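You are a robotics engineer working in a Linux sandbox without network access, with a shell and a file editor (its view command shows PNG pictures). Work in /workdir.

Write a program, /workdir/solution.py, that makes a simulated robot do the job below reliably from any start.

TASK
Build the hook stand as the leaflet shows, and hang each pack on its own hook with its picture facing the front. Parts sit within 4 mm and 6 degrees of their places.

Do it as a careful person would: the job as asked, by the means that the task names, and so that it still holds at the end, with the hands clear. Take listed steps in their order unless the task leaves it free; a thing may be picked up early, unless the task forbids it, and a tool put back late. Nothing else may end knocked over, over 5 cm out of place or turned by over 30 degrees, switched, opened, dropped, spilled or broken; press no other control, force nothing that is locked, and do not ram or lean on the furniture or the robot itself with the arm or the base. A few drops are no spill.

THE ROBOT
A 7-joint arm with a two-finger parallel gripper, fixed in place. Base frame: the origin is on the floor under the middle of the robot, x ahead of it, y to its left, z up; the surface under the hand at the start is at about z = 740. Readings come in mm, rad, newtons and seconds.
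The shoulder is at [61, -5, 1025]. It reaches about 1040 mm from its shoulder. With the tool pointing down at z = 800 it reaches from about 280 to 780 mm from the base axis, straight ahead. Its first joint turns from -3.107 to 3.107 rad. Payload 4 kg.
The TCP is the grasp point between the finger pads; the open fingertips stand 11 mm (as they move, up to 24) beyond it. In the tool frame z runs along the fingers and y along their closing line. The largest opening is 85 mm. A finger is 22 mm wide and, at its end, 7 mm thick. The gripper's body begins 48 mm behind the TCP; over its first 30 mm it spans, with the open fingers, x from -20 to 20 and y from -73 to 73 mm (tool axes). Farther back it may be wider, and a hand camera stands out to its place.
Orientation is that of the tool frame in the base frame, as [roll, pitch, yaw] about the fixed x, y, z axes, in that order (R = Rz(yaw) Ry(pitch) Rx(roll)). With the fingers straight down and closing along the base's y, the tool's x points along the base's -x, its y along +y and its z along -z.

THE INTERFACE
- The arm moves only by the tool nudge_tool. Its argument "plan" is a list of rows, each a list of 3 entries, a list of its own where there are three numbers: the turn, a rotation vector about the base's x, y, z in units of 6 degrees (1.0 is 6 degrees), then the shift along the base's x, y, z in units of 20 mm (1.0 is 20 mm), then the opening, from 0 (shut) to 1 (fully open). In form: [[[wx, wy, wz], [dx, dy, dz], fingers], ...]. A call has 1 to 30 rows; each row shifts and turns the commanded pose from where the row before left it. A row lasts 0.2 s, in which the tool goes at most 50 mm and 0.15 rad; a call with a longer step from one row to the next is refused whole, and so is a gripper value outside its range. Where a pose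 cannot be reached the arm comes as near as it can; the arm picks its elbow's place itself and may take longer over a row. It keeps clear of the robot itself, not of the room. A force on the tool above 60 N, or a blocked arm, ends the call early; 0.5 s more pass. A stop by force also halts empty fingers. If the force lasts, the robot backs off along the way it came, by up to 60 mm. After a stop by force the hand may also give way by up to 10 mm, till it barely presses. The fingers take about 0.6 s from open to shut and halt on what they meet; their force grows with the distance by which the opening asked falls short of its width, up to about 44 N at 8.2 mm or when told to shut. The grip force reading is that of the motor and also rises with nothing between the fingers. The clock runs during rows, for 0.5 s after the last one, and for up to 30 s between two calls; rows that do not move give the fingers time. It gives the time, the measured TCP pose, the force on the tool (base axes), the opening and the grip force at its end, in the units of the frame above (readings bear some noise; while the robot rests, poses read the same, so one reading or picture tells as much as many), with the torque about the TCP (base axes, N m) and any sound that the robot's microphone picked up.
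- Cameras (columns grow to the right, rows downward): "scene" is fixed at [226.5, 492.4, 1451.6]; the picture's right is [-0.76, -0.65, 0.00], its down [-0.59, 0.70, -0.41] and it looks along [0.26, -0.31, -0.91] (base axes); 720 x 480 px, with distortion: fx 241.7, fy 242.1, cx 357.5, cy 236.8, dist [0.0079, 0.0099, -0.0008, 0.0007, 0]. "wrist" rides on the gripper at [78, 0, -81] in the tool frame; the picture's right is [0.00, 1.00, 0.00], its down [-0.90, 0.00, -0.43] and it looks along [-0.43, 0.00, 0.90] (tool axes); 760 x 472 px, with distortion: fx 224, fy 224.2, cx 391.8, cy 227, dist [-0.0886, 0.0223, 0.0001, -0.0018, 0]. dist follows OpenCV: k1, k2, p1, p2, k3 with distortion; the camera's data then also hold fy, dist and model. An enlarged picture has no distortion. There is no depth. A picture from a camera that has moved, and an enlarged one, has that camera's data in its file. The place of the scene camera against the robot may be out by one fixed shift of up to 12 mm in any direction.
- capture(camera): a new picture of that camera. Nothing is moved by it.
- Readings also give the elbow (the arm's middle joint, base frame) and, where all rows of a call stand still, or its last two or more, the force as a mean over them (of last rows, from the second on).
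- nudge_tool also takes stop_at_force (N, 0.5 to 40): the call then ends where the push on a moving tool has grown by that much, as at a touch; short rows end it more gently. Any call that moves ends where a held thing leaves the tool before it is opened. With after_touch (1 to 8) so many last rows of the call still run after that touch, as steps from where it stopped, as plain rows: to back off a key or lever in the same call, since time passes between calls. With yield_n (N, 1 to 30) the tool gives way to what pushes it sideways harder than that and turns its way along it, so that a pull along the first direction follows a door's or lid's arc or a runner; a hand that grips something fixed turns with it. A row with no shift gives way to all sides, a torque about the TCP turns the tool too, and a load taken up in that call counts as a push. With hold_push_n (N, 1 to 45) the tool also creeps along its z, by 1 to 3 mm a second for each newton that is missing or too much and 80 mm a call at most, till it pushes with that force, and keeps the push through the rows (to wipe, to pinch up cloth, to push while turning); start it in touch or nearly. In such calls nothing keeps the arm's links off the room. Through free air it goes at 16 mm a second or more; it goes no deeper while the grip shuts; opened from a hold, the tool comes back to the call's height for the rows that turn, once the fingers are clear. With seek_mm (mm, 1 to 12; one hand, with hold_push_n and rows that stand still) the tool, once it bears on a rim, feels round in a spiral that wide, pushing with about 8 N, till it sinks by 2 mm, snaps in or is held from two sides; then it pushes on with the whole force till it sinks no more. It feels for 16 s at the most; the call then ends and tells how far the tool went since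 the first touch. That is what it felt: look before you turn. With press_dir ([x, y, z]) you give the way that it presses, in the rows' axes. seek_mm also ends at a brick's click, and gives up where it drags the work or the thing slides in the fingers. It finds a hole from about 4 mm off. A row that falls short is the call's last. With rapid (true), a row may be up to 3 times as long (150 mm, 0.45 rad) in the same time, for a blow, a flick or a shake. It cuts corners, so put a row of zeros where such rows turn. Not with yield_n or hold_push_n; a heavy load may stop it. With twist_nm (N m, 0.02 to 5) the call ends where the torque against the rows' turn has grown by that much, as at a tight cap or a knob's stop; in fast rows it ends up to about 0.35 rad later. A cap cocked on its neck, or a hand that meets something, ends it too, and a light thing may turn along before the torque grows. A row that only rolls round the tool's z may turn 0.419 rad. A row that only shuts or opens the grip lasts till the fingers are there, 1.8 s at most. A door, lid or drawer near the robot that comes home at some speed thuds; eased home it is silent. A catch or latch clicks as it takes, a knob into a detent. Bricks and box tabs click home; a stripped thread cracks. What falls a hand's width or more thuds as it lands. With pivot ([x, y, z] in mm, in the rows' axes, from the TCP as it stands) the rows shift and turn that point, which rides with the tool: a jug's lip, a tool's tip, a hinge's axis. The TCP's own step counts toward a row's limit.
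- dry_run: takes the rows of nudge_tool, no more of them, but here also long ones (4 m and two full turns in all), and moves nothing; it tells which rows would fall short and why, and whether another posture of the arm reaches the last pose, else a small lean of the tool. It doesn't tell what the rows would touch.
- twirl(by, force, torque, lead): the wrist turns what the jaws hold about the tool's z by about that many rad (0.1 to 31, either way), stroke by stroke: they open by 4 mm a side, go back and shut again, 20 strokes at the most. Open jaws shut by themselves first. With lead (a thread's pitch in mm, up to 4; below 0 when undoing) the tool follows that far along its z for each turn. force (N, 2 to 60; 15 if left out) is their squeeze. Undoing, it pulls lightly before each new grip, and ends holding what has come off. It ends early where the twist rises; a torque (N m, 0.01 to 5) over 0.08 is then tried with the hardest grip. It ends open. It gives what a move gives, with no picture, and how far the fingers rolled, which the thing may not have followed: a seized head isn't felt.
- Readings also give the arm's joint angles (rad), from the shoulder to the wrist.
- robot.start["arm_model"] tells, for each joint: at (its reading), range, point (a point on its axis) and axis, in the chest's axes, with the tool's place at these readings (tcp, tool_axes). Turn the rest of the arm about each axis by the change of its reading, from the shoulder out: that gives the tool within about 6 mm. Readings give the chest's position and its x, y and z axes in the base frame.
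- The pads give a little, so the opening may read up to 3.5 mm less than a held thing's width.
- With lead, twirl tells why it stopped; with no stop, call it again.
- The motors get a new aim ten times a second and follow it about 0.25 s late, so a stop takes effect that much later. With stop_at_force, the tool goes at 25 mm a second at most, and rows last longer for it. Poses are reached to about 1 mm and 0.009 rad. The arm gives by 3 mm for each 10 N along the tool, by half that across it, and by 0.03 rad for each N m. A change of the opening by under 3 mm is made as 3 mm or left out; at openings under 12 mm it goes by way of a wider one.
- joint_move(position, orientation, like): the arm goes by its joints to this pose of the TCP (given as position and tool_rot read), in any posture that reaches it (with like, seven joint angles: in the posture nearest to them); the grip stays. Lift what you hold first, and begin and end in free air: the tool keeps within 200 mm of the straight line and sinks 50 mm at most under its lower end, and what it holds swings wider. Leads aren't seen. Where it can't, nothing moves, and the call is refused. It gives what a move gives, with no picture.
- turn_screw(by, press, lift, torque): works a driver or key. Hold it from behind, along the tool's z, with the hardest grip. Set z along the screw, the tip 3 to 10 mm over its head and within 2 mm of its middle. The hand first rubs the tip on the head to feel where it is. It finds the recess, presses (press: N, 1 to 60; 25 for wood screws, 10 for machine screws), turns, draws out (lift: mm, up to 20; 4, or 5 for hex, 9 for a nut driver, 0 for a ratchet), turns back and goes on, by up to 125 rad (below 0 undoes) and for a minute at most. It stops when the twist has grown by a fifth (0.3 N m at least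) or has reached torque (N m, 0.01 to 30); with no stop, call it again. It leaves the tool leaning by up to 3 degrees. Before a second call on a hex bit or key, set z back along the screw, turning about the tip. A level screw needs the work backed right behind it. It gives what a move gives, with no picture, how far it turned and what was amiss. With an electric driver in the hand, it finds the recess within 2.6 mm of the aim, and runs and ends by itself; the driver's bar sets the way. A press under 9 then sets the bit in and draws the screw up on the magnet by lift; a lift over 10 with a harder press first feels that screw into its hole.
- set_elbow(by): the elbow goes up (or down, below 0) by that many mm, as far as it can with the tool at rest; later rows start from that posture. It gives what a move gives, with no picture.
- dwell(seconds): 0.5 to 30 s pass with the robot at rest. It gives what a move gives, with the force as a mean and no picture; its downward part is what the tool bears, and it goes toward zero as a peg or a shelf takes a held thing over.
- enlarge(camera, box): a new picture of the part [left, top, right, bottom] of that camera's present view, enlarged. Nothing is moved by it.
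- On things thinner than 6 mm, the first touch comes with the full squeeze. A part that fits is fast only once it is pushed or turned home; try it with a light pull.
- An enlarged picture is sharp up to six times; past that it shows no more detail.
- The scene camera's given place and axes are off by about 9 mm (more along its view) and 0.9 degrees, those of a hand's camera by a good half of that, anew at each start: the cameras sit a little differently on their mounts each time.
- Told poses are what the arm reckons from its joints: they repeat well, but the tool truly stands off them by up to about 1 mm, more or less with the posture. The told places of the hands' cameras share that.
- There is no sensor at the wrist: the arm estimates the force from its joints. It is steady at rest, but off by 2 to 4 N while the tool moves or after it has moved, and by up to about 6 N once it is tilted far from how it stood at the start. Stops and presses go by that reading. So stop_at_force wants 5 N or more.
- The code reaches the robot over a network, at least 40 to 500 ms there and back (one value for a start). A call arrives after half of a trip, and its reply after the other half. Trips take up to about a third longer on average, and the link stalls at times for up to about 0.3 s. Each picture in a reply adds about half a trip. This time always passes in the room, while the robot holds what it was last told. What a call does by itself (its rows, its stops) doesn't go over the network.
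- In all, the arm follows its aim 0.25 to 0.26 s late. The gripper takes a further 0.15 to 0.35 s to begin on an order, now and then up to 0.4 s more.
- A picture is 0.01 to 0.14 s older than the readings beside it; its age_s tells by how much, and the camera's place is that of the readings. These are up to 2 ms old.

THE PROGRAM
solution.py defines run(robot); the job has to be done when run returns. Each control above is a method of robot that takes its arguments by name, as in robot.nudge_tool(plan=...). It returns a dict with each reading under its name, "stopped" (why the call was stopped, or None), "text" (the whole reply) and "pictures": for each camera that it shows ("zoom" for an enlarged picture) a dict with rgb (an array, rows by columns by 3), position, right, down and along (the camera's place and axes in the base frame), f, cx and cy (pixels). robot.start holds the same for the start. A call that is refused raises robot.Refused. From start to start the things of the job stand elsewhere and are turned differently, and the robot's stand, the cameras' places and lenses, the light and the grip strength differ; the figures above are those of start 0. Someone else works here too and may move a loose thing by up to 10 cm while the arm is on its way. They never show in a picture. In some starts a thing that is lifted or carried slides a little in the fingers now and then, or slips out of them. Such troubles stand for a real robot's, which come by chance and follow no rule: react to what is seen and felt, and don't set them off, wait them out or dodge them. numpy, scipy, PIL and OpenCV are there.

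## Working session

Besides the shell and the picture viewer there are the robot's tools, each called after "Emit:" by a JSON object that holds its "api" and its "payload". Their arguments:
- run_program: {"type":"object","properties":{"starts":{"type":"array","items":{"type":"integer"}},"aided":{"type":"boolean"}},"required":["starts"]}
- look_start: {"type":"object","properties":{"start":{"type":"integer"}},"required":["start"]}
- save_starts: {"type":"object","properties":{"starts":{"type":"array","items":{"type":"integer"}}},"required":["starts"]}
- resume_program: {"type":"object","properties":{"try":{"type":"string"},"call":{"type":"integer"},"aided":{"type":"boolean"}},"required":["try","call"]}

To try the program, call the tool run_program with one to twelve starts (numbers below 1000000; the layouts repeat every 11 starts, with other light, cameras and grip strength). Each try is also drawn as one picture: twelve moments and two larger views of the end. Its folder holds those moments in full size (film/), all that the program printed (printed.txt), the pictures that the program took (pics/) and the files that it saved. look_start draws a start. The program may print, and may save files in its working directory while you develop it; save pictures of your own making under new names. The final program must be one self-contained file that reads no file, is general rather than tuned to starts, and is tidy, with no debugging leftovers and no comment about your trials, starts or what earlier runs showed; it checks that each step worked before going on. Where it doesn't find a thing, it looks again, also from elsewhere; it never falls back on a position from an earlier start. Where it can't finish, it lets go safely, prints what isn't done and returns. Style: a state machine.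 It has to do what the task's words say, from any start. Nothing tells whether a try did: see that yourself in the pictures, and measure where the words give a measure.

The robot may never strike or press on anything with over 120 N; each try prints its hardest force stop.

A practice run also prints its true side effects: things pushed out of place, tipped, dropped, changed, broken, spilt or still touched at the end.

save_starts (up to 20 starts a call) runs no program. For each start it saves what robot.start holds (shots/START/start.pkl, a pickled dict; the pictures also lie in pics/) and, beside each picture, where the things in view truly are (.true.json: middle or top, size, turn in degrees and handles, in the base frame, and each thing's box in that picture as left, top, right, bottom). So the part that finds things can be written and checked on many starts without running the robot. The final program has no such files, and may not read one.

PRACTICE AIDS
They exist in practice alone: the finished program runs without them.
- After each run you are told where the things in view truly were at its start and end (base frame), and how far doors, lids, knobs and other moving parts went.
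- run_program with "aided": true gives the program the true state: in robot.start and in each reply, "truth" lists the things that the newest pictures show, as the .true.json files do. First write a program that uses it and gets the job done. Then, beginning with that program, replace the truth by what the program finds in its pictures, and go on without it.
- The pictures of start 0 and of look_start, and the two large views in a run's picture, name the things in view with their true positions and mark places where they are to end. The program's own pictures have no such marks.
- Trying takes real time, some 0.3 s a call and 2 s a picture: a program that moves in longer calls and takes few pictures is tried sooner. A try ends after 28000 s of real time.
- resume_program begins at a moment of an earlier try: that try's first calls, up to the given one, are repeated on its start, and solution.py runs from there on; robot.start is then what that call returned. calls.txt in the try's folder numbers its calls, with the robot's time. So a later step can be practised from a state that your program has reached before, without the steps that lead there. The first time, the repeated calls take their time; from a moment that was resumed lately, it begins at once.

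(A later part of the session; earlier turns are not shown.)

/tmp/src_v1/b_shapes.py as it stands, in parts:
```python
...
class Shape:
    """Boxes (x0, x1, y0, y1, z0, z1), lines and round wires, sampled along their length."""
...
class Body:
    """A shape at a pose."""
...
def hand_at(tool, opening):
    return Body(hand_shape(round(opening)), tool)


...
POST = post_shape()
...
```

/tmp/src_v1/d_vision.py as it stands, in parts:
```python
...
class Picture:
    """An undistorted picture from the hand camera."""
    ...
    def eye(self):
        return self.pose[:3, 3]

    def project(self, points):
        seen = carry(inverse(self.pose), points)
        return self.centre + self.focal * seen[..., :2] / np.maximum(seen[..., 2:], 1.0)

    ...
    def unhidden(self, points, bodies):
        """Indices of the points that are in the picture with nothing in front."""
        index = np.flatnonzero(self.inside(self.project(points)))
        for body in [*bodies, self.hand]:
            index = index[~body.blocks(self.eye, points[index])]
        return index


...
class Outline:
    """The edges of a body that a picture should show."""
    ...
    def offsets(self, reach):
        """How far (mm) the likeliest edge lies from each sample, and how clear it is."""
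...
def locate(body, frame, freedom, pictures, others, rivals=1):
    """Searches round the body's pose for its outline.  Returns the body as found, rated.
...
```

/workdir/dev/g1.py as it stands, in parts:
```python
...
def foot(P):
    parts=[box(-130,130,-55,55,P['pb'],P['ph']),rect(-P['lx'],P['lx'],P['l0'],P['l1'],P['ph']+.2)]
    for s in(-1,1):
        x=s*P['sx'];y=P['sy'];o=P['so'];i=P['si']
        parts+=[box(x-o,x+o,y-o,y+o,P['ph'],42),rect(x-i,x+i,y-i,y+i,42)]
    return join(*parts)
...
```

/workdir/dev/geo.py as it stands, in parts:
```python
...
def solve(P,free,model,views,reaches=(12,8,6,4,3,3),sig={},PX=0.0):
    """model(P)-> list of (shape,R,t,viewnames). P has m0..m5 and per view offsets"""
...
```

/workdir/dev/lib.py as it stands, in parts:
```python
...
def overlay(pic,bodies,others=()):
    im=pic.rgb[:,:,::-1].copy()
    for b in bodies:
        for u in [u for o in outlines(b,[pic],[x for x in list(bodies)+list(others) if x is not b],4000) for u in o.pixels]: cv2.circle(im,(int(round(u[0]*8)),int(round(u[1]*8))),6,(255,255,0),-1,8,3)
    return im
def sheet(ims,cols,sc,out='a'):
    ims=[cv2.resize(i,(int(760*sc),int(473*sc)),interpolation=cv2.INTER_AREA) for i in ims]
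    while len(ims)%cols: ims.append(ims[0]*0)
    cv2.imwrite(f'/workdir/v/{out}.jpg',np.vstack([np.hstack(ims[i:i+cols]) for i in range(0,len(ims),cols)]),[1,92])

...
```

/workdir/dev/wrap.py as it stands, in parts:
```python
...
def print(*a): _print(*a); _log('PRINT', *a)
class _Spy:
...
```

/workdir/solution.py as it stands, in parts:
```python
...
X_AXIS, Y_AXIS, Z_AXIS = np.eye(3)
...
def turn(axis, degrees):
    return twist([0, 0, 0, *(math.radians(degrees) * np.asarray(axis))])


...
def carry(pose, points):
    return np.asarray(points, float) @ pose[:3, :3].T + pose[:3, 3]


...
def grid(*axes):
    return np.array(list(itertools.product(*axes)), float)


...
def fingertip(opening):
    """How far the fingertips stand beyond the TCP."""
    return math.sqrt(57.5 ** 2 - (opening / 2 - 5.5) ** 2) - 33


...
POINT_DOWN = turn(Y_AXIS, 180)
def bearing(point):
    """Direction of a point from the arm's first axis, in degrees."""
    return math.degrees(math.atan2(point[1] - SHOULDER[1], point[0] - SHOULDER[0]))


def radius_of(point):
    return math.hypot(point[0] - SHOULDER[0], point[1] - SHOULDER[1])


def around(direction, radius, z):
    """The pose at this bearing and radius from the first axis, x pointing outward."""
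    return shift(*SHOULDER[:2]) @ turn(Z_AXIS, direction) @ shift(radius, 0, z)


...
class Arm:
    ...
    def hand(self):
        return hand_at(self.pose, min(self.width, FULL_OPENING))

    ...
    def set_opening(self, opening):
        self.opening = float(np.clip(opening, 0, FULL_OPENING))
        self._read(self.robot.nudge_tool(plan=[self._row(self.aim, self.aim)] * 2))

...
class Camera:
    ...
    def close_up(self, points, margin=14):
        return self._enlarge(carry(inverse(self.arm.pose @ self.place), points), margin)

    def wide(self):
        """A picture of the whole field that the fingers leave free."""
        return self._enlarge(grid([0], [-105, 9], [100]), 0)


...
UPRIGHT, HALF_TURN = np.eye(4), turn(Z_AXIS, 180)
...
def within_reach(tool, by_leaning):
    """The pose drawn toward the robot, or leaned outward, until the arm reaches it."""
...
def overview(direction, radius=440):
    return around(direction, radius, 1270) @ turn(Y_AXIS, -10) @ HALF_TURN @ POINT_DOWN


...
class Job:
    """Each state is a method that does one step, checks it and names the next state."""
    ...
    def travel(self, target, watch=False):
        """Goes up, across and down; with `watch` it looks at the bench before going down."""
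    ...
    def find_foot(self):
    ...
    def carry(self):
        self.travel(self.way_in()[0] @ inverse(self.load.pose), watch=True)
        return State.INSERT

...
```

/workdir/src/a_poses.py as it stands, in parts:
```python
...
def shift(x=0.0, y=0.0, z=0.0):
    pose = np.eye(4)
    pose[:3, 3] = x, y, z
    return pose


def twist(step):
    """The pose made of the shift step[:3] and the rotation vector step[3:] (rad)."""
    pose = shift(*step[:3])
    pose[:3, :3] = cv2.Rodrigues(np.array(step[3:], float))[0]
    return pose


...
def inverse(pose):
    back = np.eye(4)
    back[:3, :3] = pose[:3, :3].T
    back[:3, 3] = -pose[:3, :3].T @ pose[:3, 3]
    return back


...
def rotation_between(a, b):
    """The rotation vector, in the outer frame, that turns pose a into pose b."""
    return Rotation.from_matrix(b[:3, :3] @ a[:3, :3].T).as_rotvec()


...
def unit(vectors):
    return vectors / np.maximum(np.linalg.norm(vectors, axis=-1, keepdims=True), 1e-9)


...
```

View /workdir/v/a.jpg

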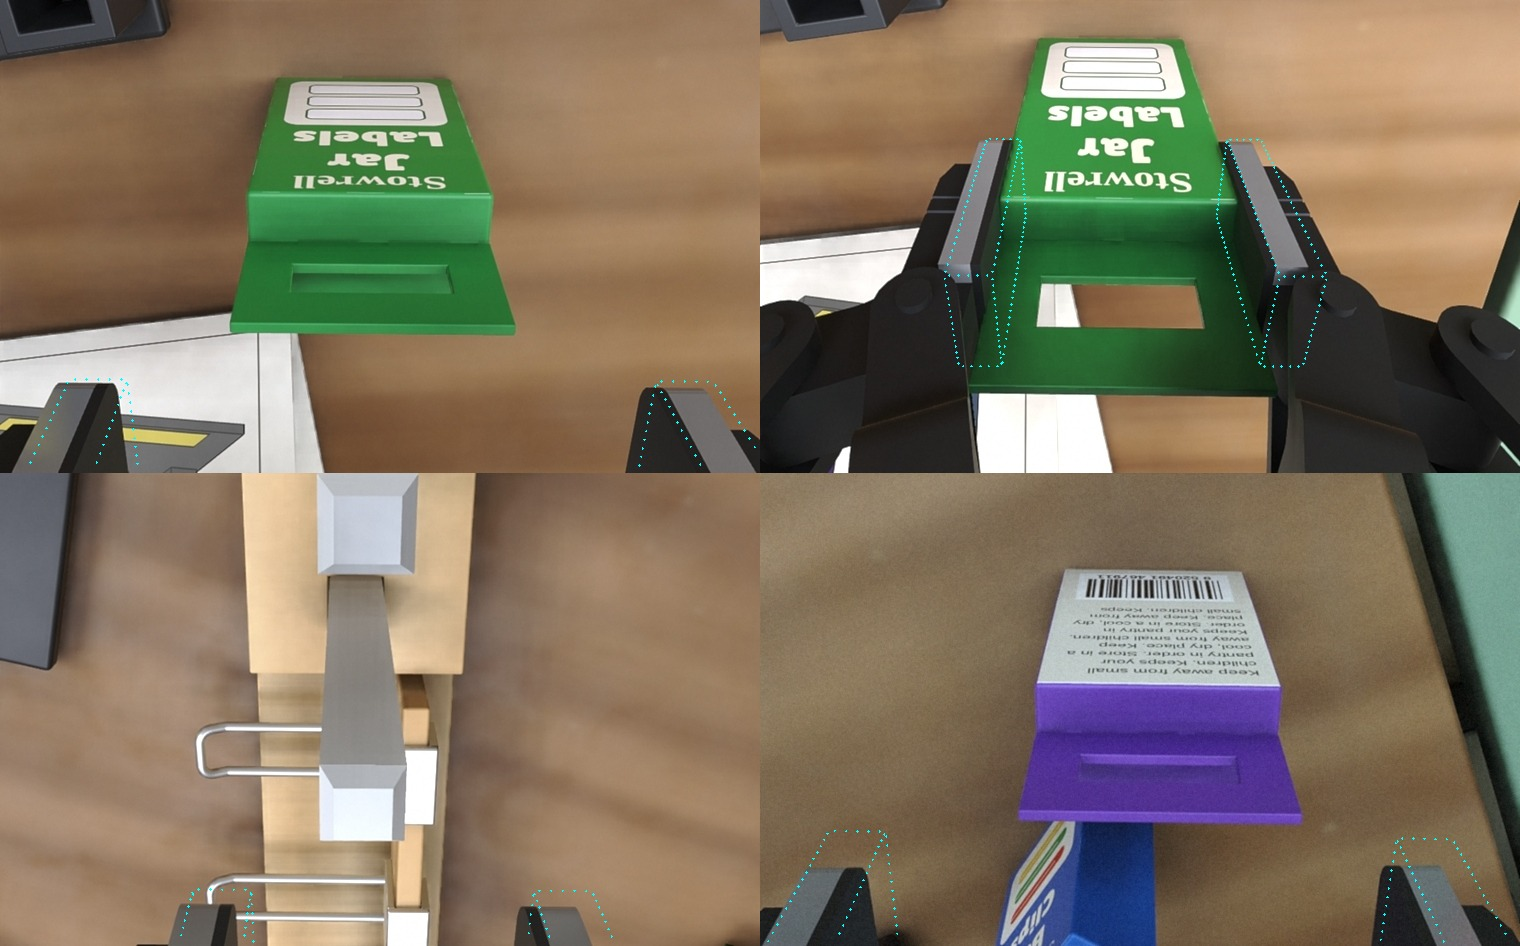

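```bash
cd /workdir; cat > dev/caldata.py <<'EOF'

# ======================= calibration data (practice only) =======================
def _pk(p, width): return dict(rgb=cv2.imencode('.jpg', p.rgb, [1, 97])[1], pose=p.pose, focal=p.focal, centre=p.centre, tool=p.hand.pose, width=width)
def run(robot):
    job = Job(_Spy(robot)); B = job.bench; out = dict(cal=[], fingers=[], wide=[], extra=[]); seen = []
    job.find_foot(); foot = B.foot; out['foot'] = foot.pose
    def fingers():
        w = job.arm.width; tip = fingertip(w)
        out['fingers'].append(_pk(job.camera.close_up(carry(job.arm.pose, grid([-11, 11], [-w / 2 - 8, w / 2 + 8], [tip - 38, tip]))), w))
    fingers()
    for w in (45, 85):
        job.arm.set_opening(w); job.arm.set_opening(w); fingers()
    direction, radius = bearing(foot.middle), radius_of(foot.middle)
    for roll, lean, z in ((180, 0, 1160), (90, 12, 1045), (50, 25, 1045), (180, 0, 1045), (270, 12, 1045), (305, 25, 1045)):
        tool = around(direction, min(radius - 60 - 4 * lean, 590), z)
        job.travel(within_reach(tool @ turn(Y_AXIS, -lean) @ turn(Z_AXIS, -roll) @ POINT_DOWN, False))
        out['cal'].append(_pk(job.camera.close_up(foot.corners, 22), 85))
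    fingers()
    for off in (-22, 22):
        job.travel(around(direction + off, min(radius - 60, 560), 1080) @ HALF_TURN @ POINT_DOWN)
        out['extra'].append(_pk(job.camera.close_up(foot.corners, 22), 85))
    for offset in (26, 0, -28):
        job.travel(overview(direction + offset)); out['wide'].append(_pk(job.camera.wide(), 85)); seen += [t for t in _TRUTH['t'] if t not in seen]
    out['truth'] = seen
    pickle.dump(out, open('cal.pkl', 'wb'))
EOF
cat src/*.py dev/wrap.py dev/caldata.py > solution.py; python3 -m py_compile solution.py
```

```text
(no output)
```

Emit:
{"api": "run_program", "payload": {"starts": [11,21,16,2,3,8,20,29], "aided": true}}

```text
start 11: the program ran to its end; ended at 58 s after 33 calls; force stops 0; side effects: none; picture: runs/018_start11/film.png
truly, at the start (base frame, mm): stand foot middle [270.0, 477.0, 761.0], turned -41.0 degrees; square post middle [457.0, 374.0, 823.0], turned -27.0 degrees; square post middle [435.0, 331.0, 823.0], turned -27.0 degrees; crossbar middle [169.0, 376.0, 752.0], turned -66.0 degrees; loop hook middle [399.0, 291.0, 771.0], turned -117.0 degrees; bag clip pack middle [57.0, 543.0, 792.0], turned -35.0 degrees; loop hook middle [373.0, 239.0, 771.0], turned -117.0 degrees; jar label pack middle [194.0, 655.0, 792.0], turned -50.0 degrees; loop hook middle [347.0, 188.0, 771.0], turned -117.0 degrees; drying sachet pack middle [68.0, 605.0, 792.0], turned -51.0 degrees; hook block middle [406.0, 274.0, 762.0], turned -117.0 degrees; leaflet middle [471.0, 610.0, 873.0], turned -41.0 degrees; sale flash middle [599.0, 146.0, 783.0], turned -45.0 degrees; sign frame middle [680.0, 171.0, 799.0], turned -45.0 degrees; fitting block middle [652.0, 143.0, 749.0], turned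 -45.0 degrees; top rail middle [567.0, 58.0, 751.0], turned -45.0 degrees
truly, at the end (base frame, mm): stand foot middle [270.0, 477.0, 761.0], turned -41.0 degrees; square post middle [457.0, 374.0, 823.0], turned -27.0 degrees; square post middle [435.0, 331.0, 823.0], turned -27.0 degrees; crossbar middle [169.0, 376.0, 752.0], turned -66.0 degrees; loop hook middle [399.0, 291.0, 771.0], turned -117.0 degrees; bag clip pack middle [57.0, 543.0, 792.0], turned -35.0 degrees; loop hook middle [373.0, 239.0, 771.0], turned -117.0 degrees; jar label pack middle [194.0, 655.0, 792.0], turned -50.0 degrees; loop hook middle [347.0, 188.0, 771.0], turned -117.0 degrees; drying sachet pack middle [68.0, 605.0, 792.0], turned -51.0 degrees

start 21: the program ran to its end; ended at 65 s after 34 calls; force stops 0; side effects: none; picture: runs/018_start21/film.png
truly, at the start (base frame, mm): stand foot middle [324.0, 491.0, 761.0], turned -42.0 degrees; square post middle [550.0, 316.0, 823.0], turned -44.0 degrees; square post middle [517.0, 282.0, 823.0], turned -44.0 degrees; crossbar middle [205.0, 389.0, 752.0], turned 151.0 degrees; loop hook middle [471.0, 253.0, 771.0], turned -134.0 degrees; bag clip pack middle [141.0, 578.0, 792.0], turned -10.0 degrees; loop hook middle [431.0, 211.0, 771.0], turned -134.0 degrees; jar label pack middle [210.0, 637.0, 792.0], turned 71.0 degrees; loop hook middle [391.0, 169.0, 771.0], turned -134.0 degrees; drying sachet pack middle [67.0, 570.0, 792.0], turned 112.0 degrees; hook block middle [473.0, 235.0, 762.0], turned -134.0 degrees; sale flash middle [634.0, 111.0, 783.0], turned -45.0 degrees; top rail middle [602.0, 23.0, 751.0], turned -45.0 degrees; sign frame middle [716.0, 136.0, 799.0],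 turned -45.0 degrees; fitting block middle [687.0, 107.0, 749.0], turned -45.0 degrees; sign stem middle [705.0, 40.0, 781.0], turned 135.0 degrees
truly, at the end (base frame, mm): stand foot middle [324.0, 491.0, 761.0], turned -42.0 degrees; square post middle [550.0, 316.0, 823.0], turned -44.0 degrees; square post middle [517.0, 282.0, 823.0], turned -44.0 degrees; crossbar middle [205.0, 389.0, 752.0], turned 151.0 degrees; loop hook middle [471.0, 253.0, 771.0], turned -134.0 degrees; bag clip pack middle [141.0, 578.0, 792.0], turned -10.0 degrees; loop hook middle [431.0, 211.0, 771.0], turned -134.0 degrees; jar label pack middle [210.0, 637.0, 792.0], turned 71.0 degrees; loop hook middle [391.0, 169.0, 771.0], turned -134.0 degrees; drying sachet pack middle [67.0, 570.0, 792.0], turned 112.0 degrees

start 16: the program ran to its end; ended at 63 s after 33 calls; force stops 0; side effects: none; picture: runs/018_start16/film.png
truly, at the start (base frame, mm): stand foot middle [337.0, 555.0, 761.0], turned -58.0 degrees; square post middle [483.0, 409.0, 823.0], turned -22.0 degrees; square post middle [465.0, 365.0, 823.0], turned -22.0 degrees; crossbar middle [177.0, 436.0, 752.0], turned -48.0 degrees; loop hook middle [433.0, 322.0, 771.0], turned -112.0 degrees; bag clip pack middle [155.0, 566.0, 792.0], turned -17.0 degrees; loop hook middle [411.0, 268.0, 771.0], turned -112.0 degrees; jar label pack middle [181.0, 690.0, 792.0], turned 116.0 degrees; loop hook middle [389.0, 214.0, 771.0], turned -112.0 degrees; drying sachet pack middle [78.0, 634.0, 792.0], turned -18.0 degrees; hook block middle [441.0, 305.0, 762.0], turned -112.0 degrees
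truly, at the end (base frame, mm): stand foot middle [337.0, 555.0, 761.0], turned -58.0 degrees; square post middle [483.0, 409.0, 823.0], turned -22.0 degrees; square post middle [465.0, 365.0, 823.0], turned -22.0 degrees; crossbar middle [177.0, 436.0, 752.0], turned -48.0 degrees; loop hook middle [433.0, 322.0, 771.0], turned -112.0 degrees; bag clip pack middle [155.0, 566.0, 792.0], turned -17.0 degrees; loop hook middle [411.0, 268.0, 771.0], turned -112.0 degrees; jar label pack middle [181.0, 690.0, 792.0], turned 116.0 degrees; loop hook middle [389.0, 214.0, 771.0], turned -112.0 degrees; drying sachet pack middle [78.0, 634.0, 792.0], turned -18.0 degrees

start 2: the program ran to its end; ended at 67 s after 36 calls; force stops 0; side effects: none; picture: runs/018_start2/film.png
truly, at the start (base frame, mm): stand foot middle [411.0, 487.0, 761.0], turned -42.0 degrees; square post middle [691.0, 392.0, 823.0], turned -44.0 degrees; square post middle [657.0, 357.0, 823.0], turned -44.0 degrees; crossbar middle [244.0, 417.0, 752.0], turned -46.0 degrees; loop hook middle [612.0, 329.0, 771.0], turned -134.0 degrees; bag clip pack middle [252.0, 619.0, 792.0], turned 140.0 degrees; loop hook middle [572.0, 287.0, 771.0], turned -134.0 degrees; jar label pack middle [324.0, 668.0, 792.0], turned -47.0 degrees; loop hook middle [532.0, 245.0, 771.0], turned -134.0 degrees; drying sachet pack middle [231.0, 571.0, 792.0], turned -57.0 degrees; top rail middle [709.0, 58.0, 751.0], turned -45.0 degrees; sale flash middle [740.0, 146.0, 783.0], turned -45.0 degrees
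truly, at the end (base frame, mm): stand foot middle [411.0, 487.0, 761.0], turned -42.0 degrees; square post middle [691.0, 392.0, 823.0], turned -44.0 degrees; square post middle [657.0, 357.0, 823.0], turned -44.0 degrees; crossbar middle [244.0, 417.0, 752.0], turned -46.0 degrees; loop hook middle [612.0, 329.0, 771.0], turned -134.0 degrees; bag clip pack middle [252.0, 619.0, 792.0], turned 140.0 degrees; loop hook middle [572.0, 287.0, 771.0], turned -134.0 degrees; jar label pack middle [324.0, 668.0, 792.0], turned -47.0 degrees; loop hook middle [532.0, 245.0, 771.0], turned -134.0 degrees; drying sachet pack middle [231.0, 571.0, 792.0], turned -57.0 degrees

start 3: the program ran to its end; ended at 59 s after 33 calls; force stops 0; side effects: none; picture: runs/018_start3/film.png
truly, at the start (base frame, mm): stand foot middle [460.0, 511.0, 761.0], turned 145.0 degrees; square post middle [673.0, 322.0, 823.0], turned -56.0 degrees; square post middle [633.0, 295.0, 823.0], turned -56.0 degrees; crossbar middle [309.0, 375.0, 752.0], turned -41.0 degrees; loop hook middle [582.0, 277.0, 771.0], turned -146.0 degrees; bag clip pack middle [202.0, 590.0, 792.0], turned -68.0 degrees; loop hook middle [534.0, 245.0, 771.0], turned -146.0 degrees; jar label pack middle [279.0, 615.0, 792.0], turned -25.0 degrees; loop hook middle [486.0, 213.0, 771.0], turned -146.0 degrees; drying sachet pack middle [266.0, 523.0, 792.0], turned -61.0 degrees; hook block middle [579.0, 259.0, 762.0], turned -146.0 degrees; sale flash middle [740.0, 146.0, 783.0], turned -45.0 degrees
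truly, at the end (base frame, mm): stand foot middle [460.0, 511.0, 761.0], turned 145.0 degrees; square post middle [673.0, 322.0, 823.0], turned -56.0 degrees; square post middle [633.0, 295.0, 823.0], turned -56.0 degrees; crossbar middle [309.0, 375.0, 752.0], turned -41.0 degrees; loop hook middle [582.0, 277.0, 771.0], turned -146.0 degrees; bag clip pack middle [202.0, 590.0, 792.0], turned -68.0 degrees; loop hook middle [534.0, 245.0, 771.0], turned -146.0 degrees; jar label pack middle [279.0, 615.0, 792.0], turned -25.0 degrees; loop hook middle [486.0, 213.0, 771.0], turned -146.0 degrees; drying sachet pack middle [266.0, 523.0, 792.0], turned -61.0 degrees

start 8: the program ran to its end; ended at 66 s after 37 calls; force stops 0; side effects: none; picture: runs/018_start8/film.png
truly, at the start (base frame, mm): stand foot middle [297.0, 571.0, 761.0], turned 138.0 degrees; square post middle [558.0, 448.0, 823.0], turned -53.0 degrees; square post middle [520.0, 419.0, 823.0], turned -53.0 degrees; crossbar middle [143.0, 537.0, 752.0], turned 140.0 degrees; loop hook middle [471.0, 398.0, 771.0], turned -143.0 degrees; bag clip pack middle [139.0, 727.0, 792.0], turned -30.0 degrees; loop hook middle [424.0, 363.0, 771.0], turned -143.0 degrees; jar label pack middle [186.0, 759.0, 792.0], turned -134.0 degrees; loop hook middle [378.0, 329.0, 771.0], turned -143.0 degrees; drying sachet pack middle [101.0, 686.0, 792.0], turned -64.0 degrees; top rail middle [602.0, 164.0, 751.0], turned -45.0 degrees; sale flash middle [634.0, 252.0, 783.0], turned -45.0 degrees; sign stem middle [705.0, 182.0, 781.0], turned 135.0 degrees; fitting block middle [687.0, 249.0, 749.0], turned -45.0 degrees; sign frame middle [716.0, 277.0, 799.0], turned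 -45.0 degrees; sign foot middle [808.0, 86.0, 756.0], turned -45.0 degrees
truly, at the end (base frame, mm): stand foot middle [297.0, 571.0, 761.0], turned 138.0 degrees; square post middle [558.0, 448.0, 823.0], turned -53.0 degrees; square post middle [520.0, 419.0, 823.0], turned -53.0 degrees; crossbar middle [143.0, 537.0, 752.0], turned 140.0 degrees; loop hook middle [471.0, 398.0, 771.0], turned -143.0 degrees; bag clip pack middle [139.0, 727.0, 792.0], turned -30.0 degrees; loop hook middle [424.0, 363.0, 771.0], turned -143.0 degrees; jar label pack middle [186.0, 759.0, 792.0], turned -134.0 degrees; loop hook middle [378.0, 329.0, 771.0], turned -143.0 degrees; drying sachet pack middle [101.0, 686.0, 792.0], turned -64.0 degrees

start 20: the program ran to its end; ended at 59 s after 33 calls; force stops 0; side effects: none; picture: runs/018_start20/film.png
truly, at the start (base frame, mm): stand foot middle [349.0, 614.0, 761.0], turned -45.0 degrees; square post middle [555.0, 491.0, 823.0], turned -26.0 degrees; square post middle [534.0, 448.0, 823.0], turned -26.0 degrees; crossbar middle [286.0, 463.0, 752.0], turned -72.0 degrees; loop hook middle [499.0, 407.0, 771.0], turned -116.0 degrees; bag clip pack middle [177.0, 695.0, 792.0], turned -95.0 degrees; loop hook middle [473.0, 355.0, 771.0], turned -116.0 degrees; jar label pack middle [184.0, 799.0, 792.0], turned -41.0 degrees; loop hook middle [448.0, 303.0, 771.0], turned -116.0 degrees; drying sachet pack middle [161.0, 598.0, 792.0], turned -128.0 degrees
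truly, at the end (base frame, mm): stand foot middle [349.0, 614.0, 761.0], turned -45.0 degrees; square post middle [555.0, 491.0, 823.0], turned -26.0 degrees; square post middle [534.0, 448.0, 823.0], turned -26.0 degrees; crossbar middle [286.0, 463.0, 752.0], turned -72.0 degrees; loop hook middle [499.0, 407.0, 771.0], turned -116.0 degrees; bag clip pack middle [177.0, 695.0, 792.0], turned -95.0 degrees; loop hook middle [473.0, 355.0, 771.0], turned -116.0 degrees; jar label pack middle [184.0, 799.0, 792.0], turned -41.0 degrees; loop hook middle [448.0, 303.0, 771.0], turned -116.0 degrees; drying sachet pack middle [161.0, 598.0, 792.0], turned -128.0 degrees

start 29: the program ran to its end; ended at 55 s after 33 calls; force stops 0; side effects: none; picture: runs/018_start29/film.png
truly, at the start (base frame, mm): stand foot middle [395.0, 550.0, 761.0], turned 160.0 degrees; square post middle [621.0, 385.0, 823.0], turned -44.0 degrees; square post middle [587.0, 351.0, 823.0], turned -44.0 degrees; crossbar middle [322.0, 426.0, 752.0], turned -43.0 degrees; loop hook middle [541.0, 323.0, 771.0], turned -134.0 degrees; bag clip pack middle [199.0, 650.0, 792.0], turned -75.0 degrees; loop hook middle [501.0, 282.0, 771.0], turned -134.0 degrees; jar label pack middle [237.0, 712.0, 792.0], turned -56.0 degrees; loop hook middle [460.0, 240.0, 771.0], turned -134.0 degrees; drying sachet pack middle [159.0, 528.0, 792.0], turned -34.0 degrees; snack box middle [5.0, 719.0, 750.0], turned 48.0 degrees
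truly, at the end (base frame, mm): stand foot middle [395.0, 550.0, 761.0], turned 160.0 degrees; square post middle [621.0, 385.0, 823.0], turned -44.0 degrees; square post middle [587.0, 351.0, 823.0], turned -44.0 degrees; crossbar middle [322.0, 426.0, 752.0], turned -43.0 degrees; loop hook middle [541.0, 323.0, 771.0], turned -134.0 degrees; bag clip pack middle [199.0, 650.0, 792.0], turned -75.0 degrees; loop hook middle [501.0, 282.0, 771.0], turned -134.0 degrees; jar label pack middle [237.0, 712.0, 792.0], turned -56.0 degrees; loop hook middle [460.0, 240.0, 771.0], turned -134.0 degrees; drying sachet pack middle [159.0, 528.0, 792.0], turned -34.0 degrees
```

```bash
cd /workdir; cat >> dev/lib.py <<'EOF'
def unpack(d,mount=np.eye(4)):
    p=Picture.__new__(Picture); p.rgb=cv2.imdecode(d['rgb'],1); p.pose=d['pose']@mount; p.focal=d['focal']; p.centre=d['centre']; p.size=np.array(p.rgb.shape[1::-1]); p._tones={}; p._masks={}
    p.hand=hand_at(d['tool'],min(85,d['width'])); return p
EOF
cat > dev/c4.py <<'EOF'
exec(open('/workdir/dev/lib.py').read())
ims=[]
for s in (11,21):
    D=pickle.load(open(f'runs/018_start{s}/cal.pkl','rb'))
    for f in D['fingers'][1:3]: ims.append(unpack(f).rgb[:,:,::-1]); print(f['width'],f['focal'])
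sheet(ims,2,1.0)
EOF
python3 dev/c4.py
```

```text
45.1 877.2
85.1 521.6
45.2 878.9
85.2 518.5
```

View /workdir/v/a.jpg

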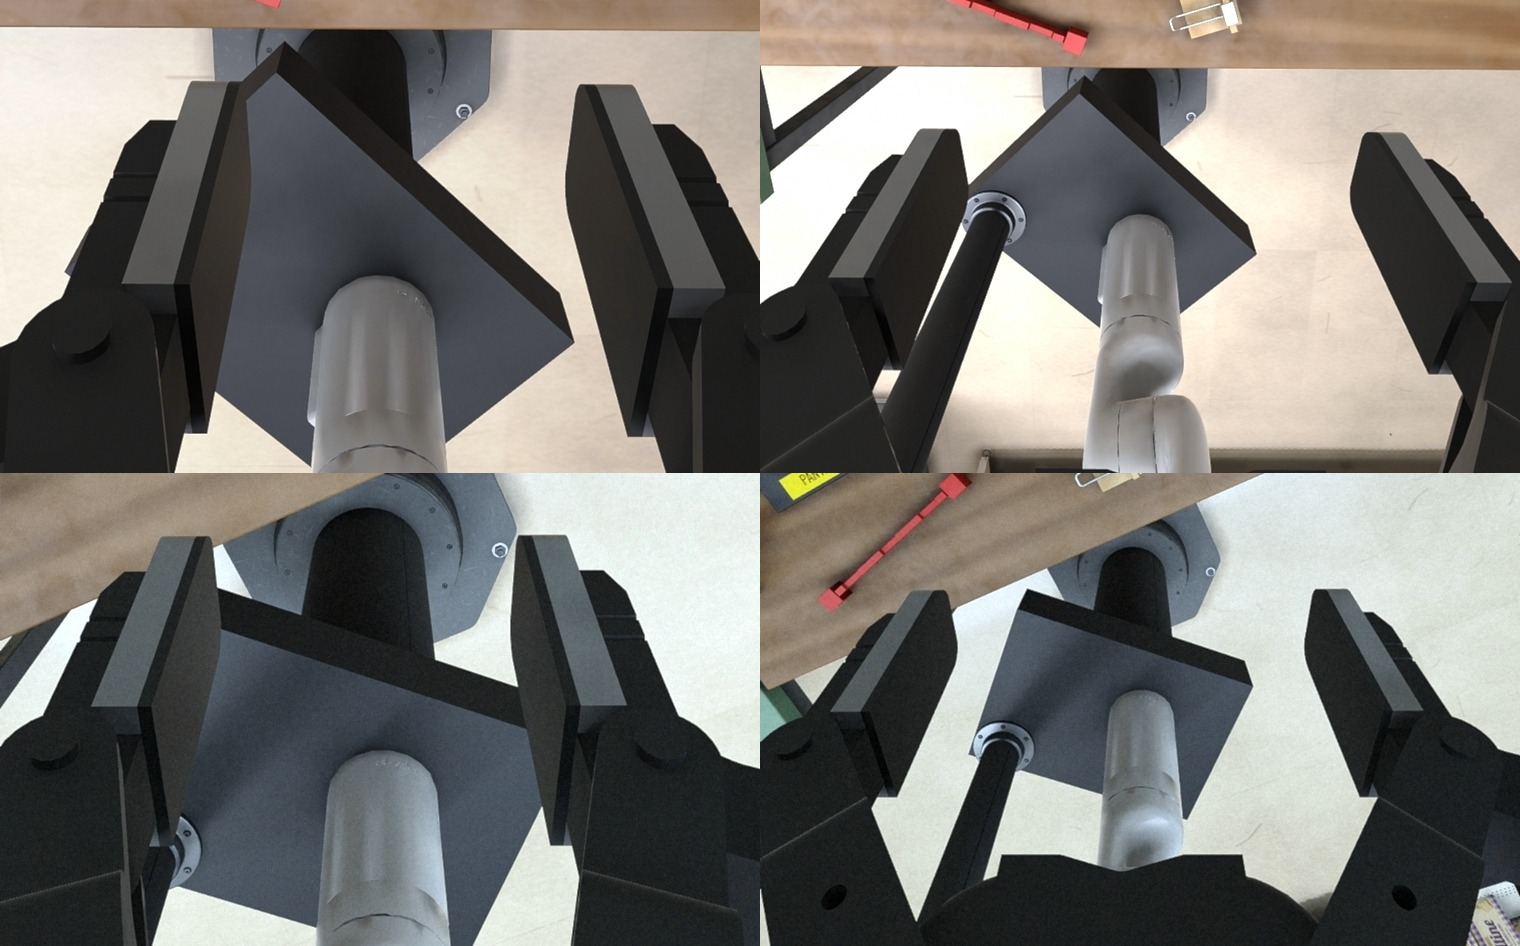

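```bash
cd /workdir; cat > dev/c5.py <<'EOF'
exec(open('/workdir/dev/lib.py').read())
STARTS=(11,21,16,2,3,8,20,29)
FAR=Body(POST,shift(z=99999))
def pads(w,g,tipoff=0):
    a,b,z0,xn,xf,h=g; half=w/2+h; tip=fingertip(w)+tipoff; L=[]
    for s in (-1,1):
        L+=[[(xn,s*(half+b),tip-5),(xn,s*(half+b),tip-z0),(xn,s*(half+a),tip-z0),(xn,s*(half+a),tip-5)],
            [(xf,s*half,tip-5),(xf,s*half,tip-z0),(xf,s*(half+a),tip-z0)],[(-7,s*half,tip),(7,s*half,tip)]]
    return L
def pts(L):
    P=[];T=[]
    for path in L:
        for a,b in zip(path,path[1:]):
            a,b=np.array(a,float),np.array(b,float); n=20 if np.linalg.norm(a-b)>20 else 8 if np.linalg.norm(a-b)>10 else 4 if np.linalg.norm(a-b)>3.5 else 2
            P+=[a+(b-a)*(i+.5)/n for i in range(n)]; T+=[unit(b-a)]*n
    return np.array(P),np.array(T)
g0=np.array([1.9,7.5,37.5,11,-11,0])
def shape(w,g): return Shape([(0,1,0,1,-900,-899)],lines=pads(w,g),creases=False,spacing=1.0)
if __name__=='__main__':
  data=[]; ims=[]
  for s in STARTS:
    D=pickle.load(open(f'runs/018_start{s}/cal.pkl','rb')); row=[]
    for f in D['fingers']:
        p=unpack(f); p.hand=FAR; t0=time.time()
        b=locate(Body(shape(f['width'],g0),f['tool']),f['tool'],(12,12,12,1.5,1.5,1.5),[p],[],rivals=4)
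        d=inverse(f['tool'])@b.pose
        print(s,f['width'],round(b.rating,2),d[:3,3],np.degrees(rotation_between(np.eye(4),d)),round(time.time()-t0,1))
        row.append((p,f,b))
    ims.append(overlay(row[2][0],[row[2][2]])); data.append(row)
  sheet(ims[:4],2,1.0)
EOF
python3 dev/c5.py
```

```text
11 85.1 0.74 [-1.84  3.88 -3.73] [-0.39  0.08 -0.68] 0.2
11 45.1 0.71 [-1.47  4.13 -3.65] [-0.21 -0.07  0.43] 0.1
11 85.1 0.77 [-1.79  4.11 -3.32] [-0.68  0.1  -0.28] 0.1
11 85.1 0.74 [-0.69  4.9  -3.61] [-0.28  0.02  0.16] 0.1
21 85.2 0.75 [-3.23 -1.03  7.64] [-0.05 -0.26 -0.2 ] 0.1
21 45.2 0.74 [-3.3  -1.08  7.98] [-0.14 -0.21 -0.59] 0.1
21 85.2 0.74 [-3.11 -1.14  7.64] [ 0.01 -0.29 -0.19] 0.1
21 85.2 0.76 [-2.89 -1.68  7.78] [-0.36  0.04 -0.71] 0.1
16 85.0 0.69 [-1.64 -3.31 -2.4 ] [ 0.09 -0.28 -0.04] 0.1
16 45.2 0.73 [-1.91 -3.45 -1.78] [-0.03  0.01 -0.03] 0.1
16 85.0 0.7 [-1.57 -3.44 -2.37] [ 0.08 -0.18 -0.04] 0.1
16 85.0 0.73 [-1.56 -2.43 -1.8 ] [-0.13  0.4  -1.1 ] 0.1
2 85.1 0.71 [-4.91  2.91 -2.68] [-0.18 -0.52  0.2 ] 0.1
2 45.2 0.74 [-5.19  2.61 -2.35] [-0.3  -0.31  0.04] 0.1
2 85.1 0.71 [-4.87  2.68 -2.78] [-0.19 -0.52  0.18] 0.1
2 85.1 0.71 [-3.81  2.45 -2.77] [-0.35 -0.53 -0.18] 0.1
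3 85.3 0.77 [ 1.09 -0.23  2.02] [ 0.07 -0.26 -0.05] 0.1
3 45.2 0.74 [ 1.01 -0.2   1.92] [ 0.03 -0.35 -0.04] 0.2
3 85.3 0.77 [ 1.17 -0.31  1.93] [ 0.05 -0.25 -0.01] 0.1
3 85.3 0.78 [-0.31 -1.32  2.37] [ 0.08 -0.13 -0.24] 0.1
8 85.2 0.72 [ 4.66  3.97 -4.29] [ 0.11 -0.75 -0.13] 0.1
8 45.3 0.76 [ 4.35  3.86 -3.7 ] [ 0.05 -0.57 -0.09] 0.1
8 85.2 0.72 [ 4.63  3.82 -4.19] [ 0.07 -0.74 -0.11] 0.1
8 85.2 0.73 [ 4.1   1.73 -4.38] [-0.14 -0.47 -1.29] 0.1
20 85.1 0.71 [-0.39 -0.12 -9.43] [ 0.25 -0.26 -0.11] 0.1
20 45.1 0.7 [-0.45 -0.22 -9.41] [ 0.11 -0.39 -0.31] 0.1
20 85.1 0.71 [-0.31 -0.25 -9.52] [ 0.24 -0.24 -0.14] 0.1
20 85.1 0.73 [ 0.33 -1.98 -9.27] [ 0.09 -0.04 -0.67] 0.1
29 85.1 0.71 [-3.27  1.39 -1.77] [ 0.4  -0.27  0.42] 0.1
29 45.3 0.77 [-3.81  1.4  -1.04] [-0.35 -0.28 -0.71] 0.1
29 85.1 0.72 [-3.18  1.35 -1.85] [ 0.15 -0.42  0.18] 0.1
29 85.1 0.74 [-5.57  1.44 -1.98] [-0.25  0.01 -1.56] 0.1
```

View /workdir/v/a.jpg

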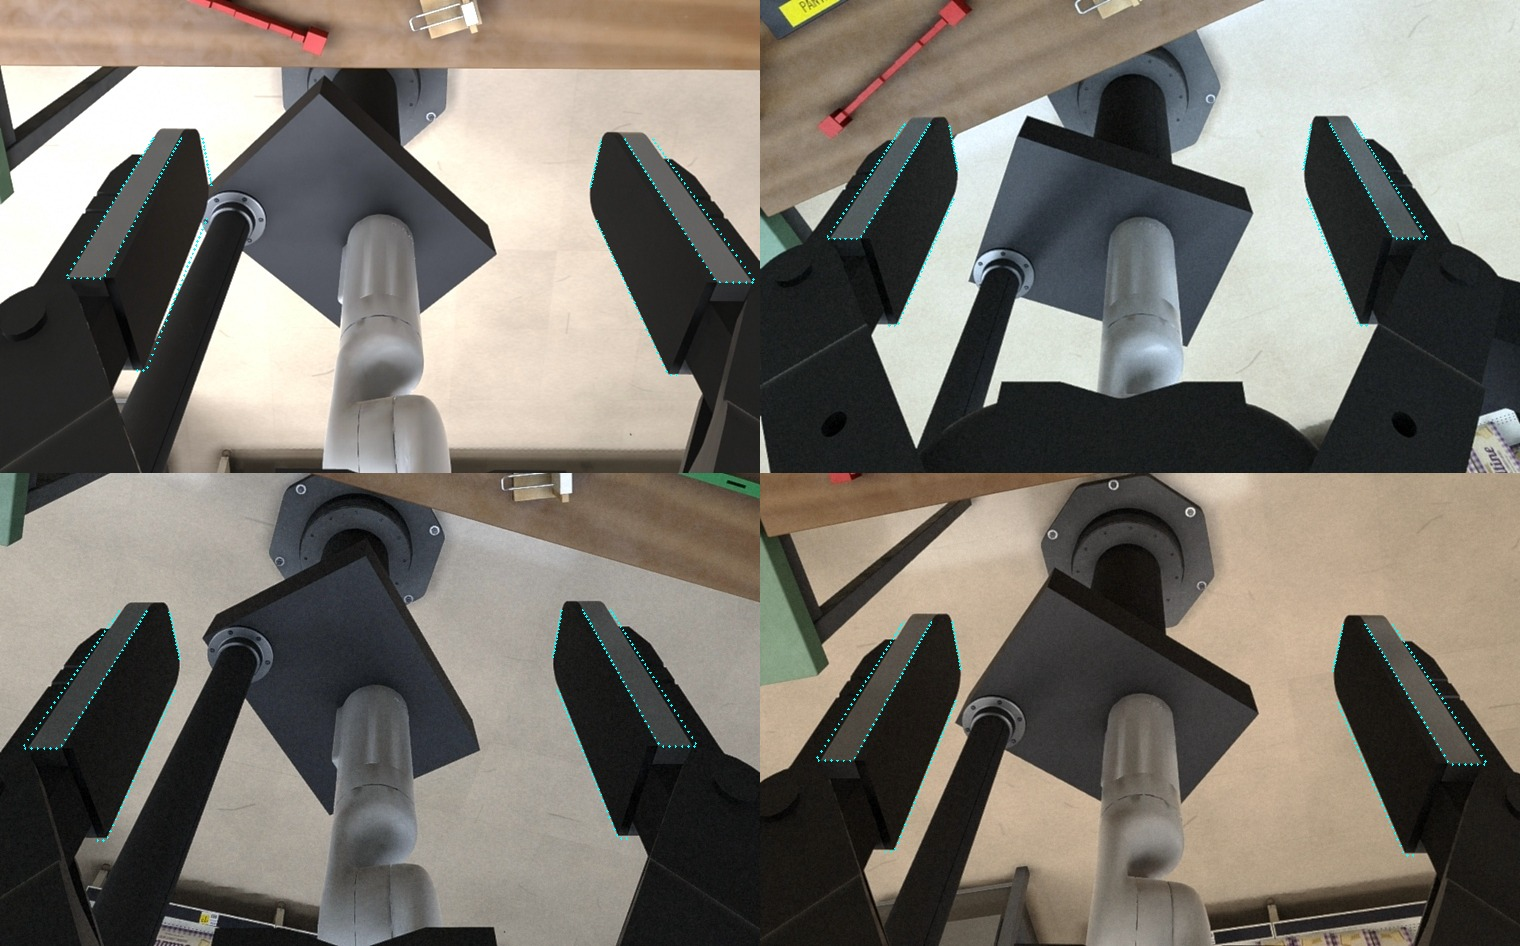

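```bash
cd /workdir; cat > dev/c6.py <<'EOF'
exec(open('/workdir/dev/lib.py').read())
for s in (11,21,8,29):
    D=pickle.load(open(f'runs/018_start{s}/cal.pkl','rb')); f=D['fingers'][2]; tp=inverse(f['tool'])@f['pose']
    print(s)
    for f in D['cal']+D['fingers'][3:]+D['extra']+D['wide']:
        d=inverse(f['tool'])@f['pose']@inverse(tp); print('   ',d[:3,3],np.degrees(rotation_between(np.eye(4),d)))
EOF
python3 dev/c6.py; grep '^   #' runs/018_start29/log.txt | cut -c1-100 | head -20; cat runs/018_start29/calls.txt | head -34 | tr '\n' ';'
```

```text
11
    [ 0.26  0.   -0.14] [0.01 0.01 0.04]
    [ 1.5  -0.28 -0.35] [ 0.03 -0.12 -0.03]
    [ 1.69  0.17 -0.24] [ 0.18 -0.07 -0.  ]
    [ 0.02 -0.57  0.22] [0.01 0.02 0.01]
    [ 0.31  0.88 -0.24] [0.1  0.06 0.05]
    [ 0.88  0.71 -0.12] [0.13 0.05 0.05]
    [ 0.92  0.77 -0.02] [0.12 0.06 0.04]
    [-0.19 -0.32 -0.11] [-0.   -0.01  0.1 ]
    [ 0.52 -0.5  -0.09] [ 0.01 -0.07  0.01]
    [ 0.79 -0.44  0.1 ] [ 0.01 -0.02  0.09]
    [ 0.28 -0.37 -0.12] [-0.    0.01  0.09]
    [ 0.39 -0.11 -0.36] [-0.02 -0.    0.05]
21
    [-0.83 -0.2  -0.3 ] [-0.1   0.03  0.09]
    [-1.02 -0.86 -0.43] [ 0.01 -0.02  0.02]
    [-0.74 -0.95 -0.26] [-0.04  0.04  0.02]
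    [-0.68  0.07 -0.6 ] [-0.13  0.02  0.04]
    [ 0.22 -0.23 -0.15] [-0.07 -0.01  0.01]
    [ 0.28 -0.51 -0.2 ] [-0.06 -0.06 -0.03]
    [ 0.22 -0.51 -0.14] [-0.08 -0.05 -0.04]
    [-0.52  0.07 -0.19] [-0.1   0.03 -0.03]
    [-1.09 -0.07 -0.49] [-0.11 -0.01  0.05]
    [-0.95 -0.34 -0.41] [-0.1  -0.08 -0.02]
    [-0.75  0.29  0.01] [-0.06 -0.01 -0.02]
    [-0.39 -0.22 -0.44] [-0.05  0.03  0.01]
8
    [-0.39  0.11 -0.94] [0.1  0.07 0.01]
    [-2.04 -0.07  0.05] [-0.11 -0.    0.06]
    [-1.93 -0.72  0.37] [ 0.01 -0.04  0.06]
    [-0.71  0.14 -0.32] [ 0.01 -0.06  0.07]
    [-0.22 -1.05 -0.27] [ 0.11 -0.1   0.06]
    [-0.48 -1.82  0.1 ] [ 0.03 -0.02 -0.  ]
    [-0.54 -1.83  0.16] [ 0.02 -0.01 -0.01]
    [-0.13 -0.37 -0.15] [ 0.01 -0.01 -0.02]
    [-0.85  0.45 -0.2 ] [ 0.   -0.01 -0.01]
    [-0.66  0.25  0.08] [-0.04  0.02  0.02]
    [-0.37 -0.01  0.32] [ 0.06 -0.03 -0.05]
    [-0.03 -0.08 -0.36] [-0.   -0.06  0.  ]
29
    [-0.65 -0.07  0.17] [ 0.03 -0.03 -0.09]
    [-0.45  1.34 -0.03] [ 0.05 -0.03  0.04]
    [-0.93  1.54  0.02] [ 0.01  0.03 -0.04]
    [-0.52 -0.35 -0.36] [-0.01  0.02 -0.02]
    [-1.81 -0.33  0.18] [-0.04  0.05 -0.03]
    [-2.22  0.35  0.12] [ 0.01  0.12 -0.05]
    [-2.28  0.35  0.18] [-0.    0.13 -0.06]
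    [-0.99 -0.49 -0.2 ] [-0.03 -0.02 -0.01]
    [-0.37 -0.04 -0.15] [ 0.04 -0.05 -0.02]
    [-0.02  0.13  0.12] [ 0.04 -0.03  0.01]
    [-0.41 -0.46 -0.04] [-0.08  0.04 -0.02]
    [-0.64 -0.56 -0.02] [ 0.01  0.05 -0.1 ]
   #1 t2 nudge n6 gNone p[ 132.6  408.1 1130.2] F[-0.1 -0.1  0.7] w85.1 f0.1 dq0.02 e44 
   #2 t6 nudge n16 gNone p[ 136.8  433.2 1269.6] F[ 0.  -0.8  0.1] w85.1 f0.1 dq0.16 e12 
   #5 t9 nudge n2 gNone p[ 136.8  433.2 1269.6] F[-0.2 -1.  -0.1] w45.3 f0.1 dq0.16 e12 
   #6 t10 nudge n2 gNone p[ 136.8  433.1 1269.6] F[-0.2 -0.8  0. ] w45.3 f0.0 dq0.16 e12 
   #8 t12 nudge n2 gNone p[ 136.8  433.2 1269.6] F[-0.1 -0.9  0.1] w85.1 f0.1 dq0.16 e12 
   #9 t13 nudge n2 gNone p[ 136.8  433.1 1269.6] F[-0.2 -0.9  0. ] w85.1 f0.1 dq0.16 e12 
   #11 t16 nudge n12 gNone p[ 344.5  468.1 1160.3] F[-0.3  0.7  1.5] w85.1 f0.1 dq0.23 e6 
   #13 t20 nudge n15 gNone p[ 338.7  458.4 1044.7] F[-1.4 -0.3 -1. ] w85.1 f0.1 dq0.08 e93 
   #15 t23 nudge n8 gNone p[ 310.8  413.7 1044.4] F[1.3 0.  0.2] w85.1 f0.0 dq0.24 e52 
   #17 t28 nudge n20 gNone p[ 363.2  499.2 1044.4] F[0.5 0.1 1. ] w85.1 f0.1 dq0.25 e44 
   #19 t32 nudge n15 gNone p[ 338.7  458.3 1044.9] F[1.8 0.2 0.3] w85.1 f0.0 dq0.61 e94 
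   #21 t35 nudge n7 gNone p[ 311.3  413.9 1045.1] F[ 0.4 -0.5 -0.1] w85.1 f0.0 dq0.62 e53 
   #24 t40 nudge n19 gNone p[ 509.4  335.  1079.9] F[0.9 0.6 0.8] w85.1 f0.1 dq0.29 e37 
   #26 t46 nudge n26 gNone p[ 150.9  552.6 1079.9] F[0.6 1.1 1. ] w85.1 f0.0 dq0.08 e38 
   #28 t50 nudge n9 gNone p[ 100.6  438.2 1270.2] F[ 0.3  0.6 -0.1] w85.1 f0.0 dq0.19 e11 
   #30 t52 nudge n8 gNone p[ 289.2  375.9 1270.2] F[ 0.8  0.2 -0.6] w85.1 f0.1 dq0.04 e11 
   #32 t55 nudge n9 gNone p[ 438.6  224.1 1270.3] F[-0.5  0.9  0.2] w85.1 f0.0 dq0.14 e12 
1 1.8 s nudge_tool;2 5.8 s nudge_tool;3 6.0 s enlarge;4 7.0 s enlarge;5 9.0 s nudge_tool;6 10.1 s nudge_tool;7 10.3 s enlarge;8 12.0 s nudge_tool;9 13.1 s nudge_tool;10 13.2 s enlarge;11 16.4 s nudge_tool;12 16.6 s enlarge;13 20.4 s nudge_tool;14 20.6 s enlarge;15 23.0 s nudge_tool;16 23.2 s enlarge;17 28.0 s nudge_tool;18 28.2 s enlarge;19 32.0 s nudge_tool;20 32.2 s enlarge;21 34.8 s nudge_tool;22 35.0 s enlarge;23 35.3 s enlarge;24 39.9 s nudge_tool;25 40.1 s enlarge;26 46.1 s nudge_tool;27 46.3 s enlarge;28 49.6 s nudge_tool;29 49.8 s enlarge;30 52.1 s nudge_tool;31 52.3 s enlarge;32 54.9 s nudge_tool;33 55.1 s enlarge;
```

```bash
cd /workdir; cat > dev/c7.py <<'EOF'
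exec(open('/workdir/dev/c5.py').read().split("if __name__")[0])
# finger geometry fit: per-start camera pose + shared geometry
data=[]
for s in STARTS:
    D=pickle.load(open(f'runs/018_start{s}/cal.pkl','rb')); f0=D['fingers'][2]; tp=inverse(f0['tool'])@f0['pose']; row=[]
    for f in D['fingers']:
        p=unpack(f); p.hand=FAR; p.pose=tp.copy(); row.append((p,round(f['width']/5)*5+0.15))
    b=locate(Body(shape(85.15,g0),np.eye(4)),np.eye(4),(12,12,12,1.5,1.5,1.5),[row[2][0]],[],rivals=4)
    data.append((row,b.pose))
n=len(data); x=np.zeros(7+6*n); sig=np.array([1,1,1,1e-4,1,1,1]+([5]*3+[.01]*3)*n)
def geo(x,w): return pads(w,g0+x[:6],x[6] if w<50 else 0)
for reach in (1.5,1,0.7,0.5,0.4,0.3):
    obs=[]
    for i,(row,pose) in enumerate(data):
        for p,w in row:
            S=shape(w,g0); S.points,S.tangents=pts(geo(x,w)); S.on_wire=np.zeros(len(S.points),bool)
            b=Body(S,pose@twist(x[7+6*i:13+6*i])); o=Outline(p,b,[],9999); idx=p.unhidden(carry(b.pose,S.points),[]); off,cl=o.offsets(reach)
            obs.append((i,p,w,idx,o.pixels+(off/o.grain)[:,None]*o.normals,o.normals,o.grain,cl))
    def res(x):
        G={w:pts(geo(x,w))[0] for w in (45.15,85.15)}
        return np.concatenate([((p.project(carry(data[i][1]@twist(x[7+6*i:13+6*i]),G[w][idx]))-px)*nm).sum(1)*g for i,p,w,idx,px,nm,g,cl in obs])
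    w=np.concatenate([o[-1] for o in obs])/0.15**2/5
    r0=res(x); J=np.array([(res(x+1e-3*s*e)-r0)/(1e-3*s) for s,e in zip(sig,np.eye(len(x)))]).T; d=np.zeros(len(x))
    for k in (3,2,1,1):
        ww=w/(1+((r0+J@d)/(k*max(reach/3,.2)))**2)**2
        d=-np.linalg.solve((J.T*ww)@J+np.diag(1/sig**2),(J.T*ww)@r0+x/sig**2)
    x=x+d; print(reach,g0+x[:6],x[6],np.median(np.abs(r0+J@d)))
for i,(row,pose) in enumerate(data):
    T=pose@twist(x[7+6*i:13+6*i]); print(STARTS[i],T[:3,3],np.degrees(rotation_between(np.eye(4),T)))
EOF
python3 dev/c7.py
```

```text
1.5 [  1.6    6.67  37.32  11.   -10.72   0.04] -0.11098258707409876 0.0283859982624083
1 [  1.57   6.64  37.35  11.   -10.78   0.04] -0.09606064921722304 0.0235362406777042
0.7 [  1.57   6.65  37.34  11.   -10.77   0.03] -0.08917913872969781 0.023735058289524123
0.5 [  1.57   6.65  37.34  11.   -10.77   0.03] -0.0906486717857781 0.023904264839842364
0.4 [  1.58   6.65  37.34  11.   -10.77   0.03] -0.08944553705139606 0.023903344251753514
0.3 [  1.58   6.65  37.34  11.   -10.77   0.03] -0.09027592034811362 0.02378728658709941
11 [-1.13  4.11 -3.89] [-0.17  0.3   0.5 ]
21 [-2.53 -1.13  7.25] [-0.1   0.11 -0.36]
16 [-1.23 -3.41 -2.26] [ 0.11  0.58 -0.01]
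2 [-4.44  2.66 -2.89] [-0.31 -0.01 -0.04]
3 [ 1.5  -0.28  1.55] [ 0.06 -0.08  0.03]
8 [ 5.28  3.81 -4.67] [ 0.15 -0.51 -0.05]
20 [ 0.1  -0.26 -9.53] [ 0.19  0.45 -0.19]
29 [-2.68  1.31 -2.1 ] [-0.08 -0.12 -0.27]
```

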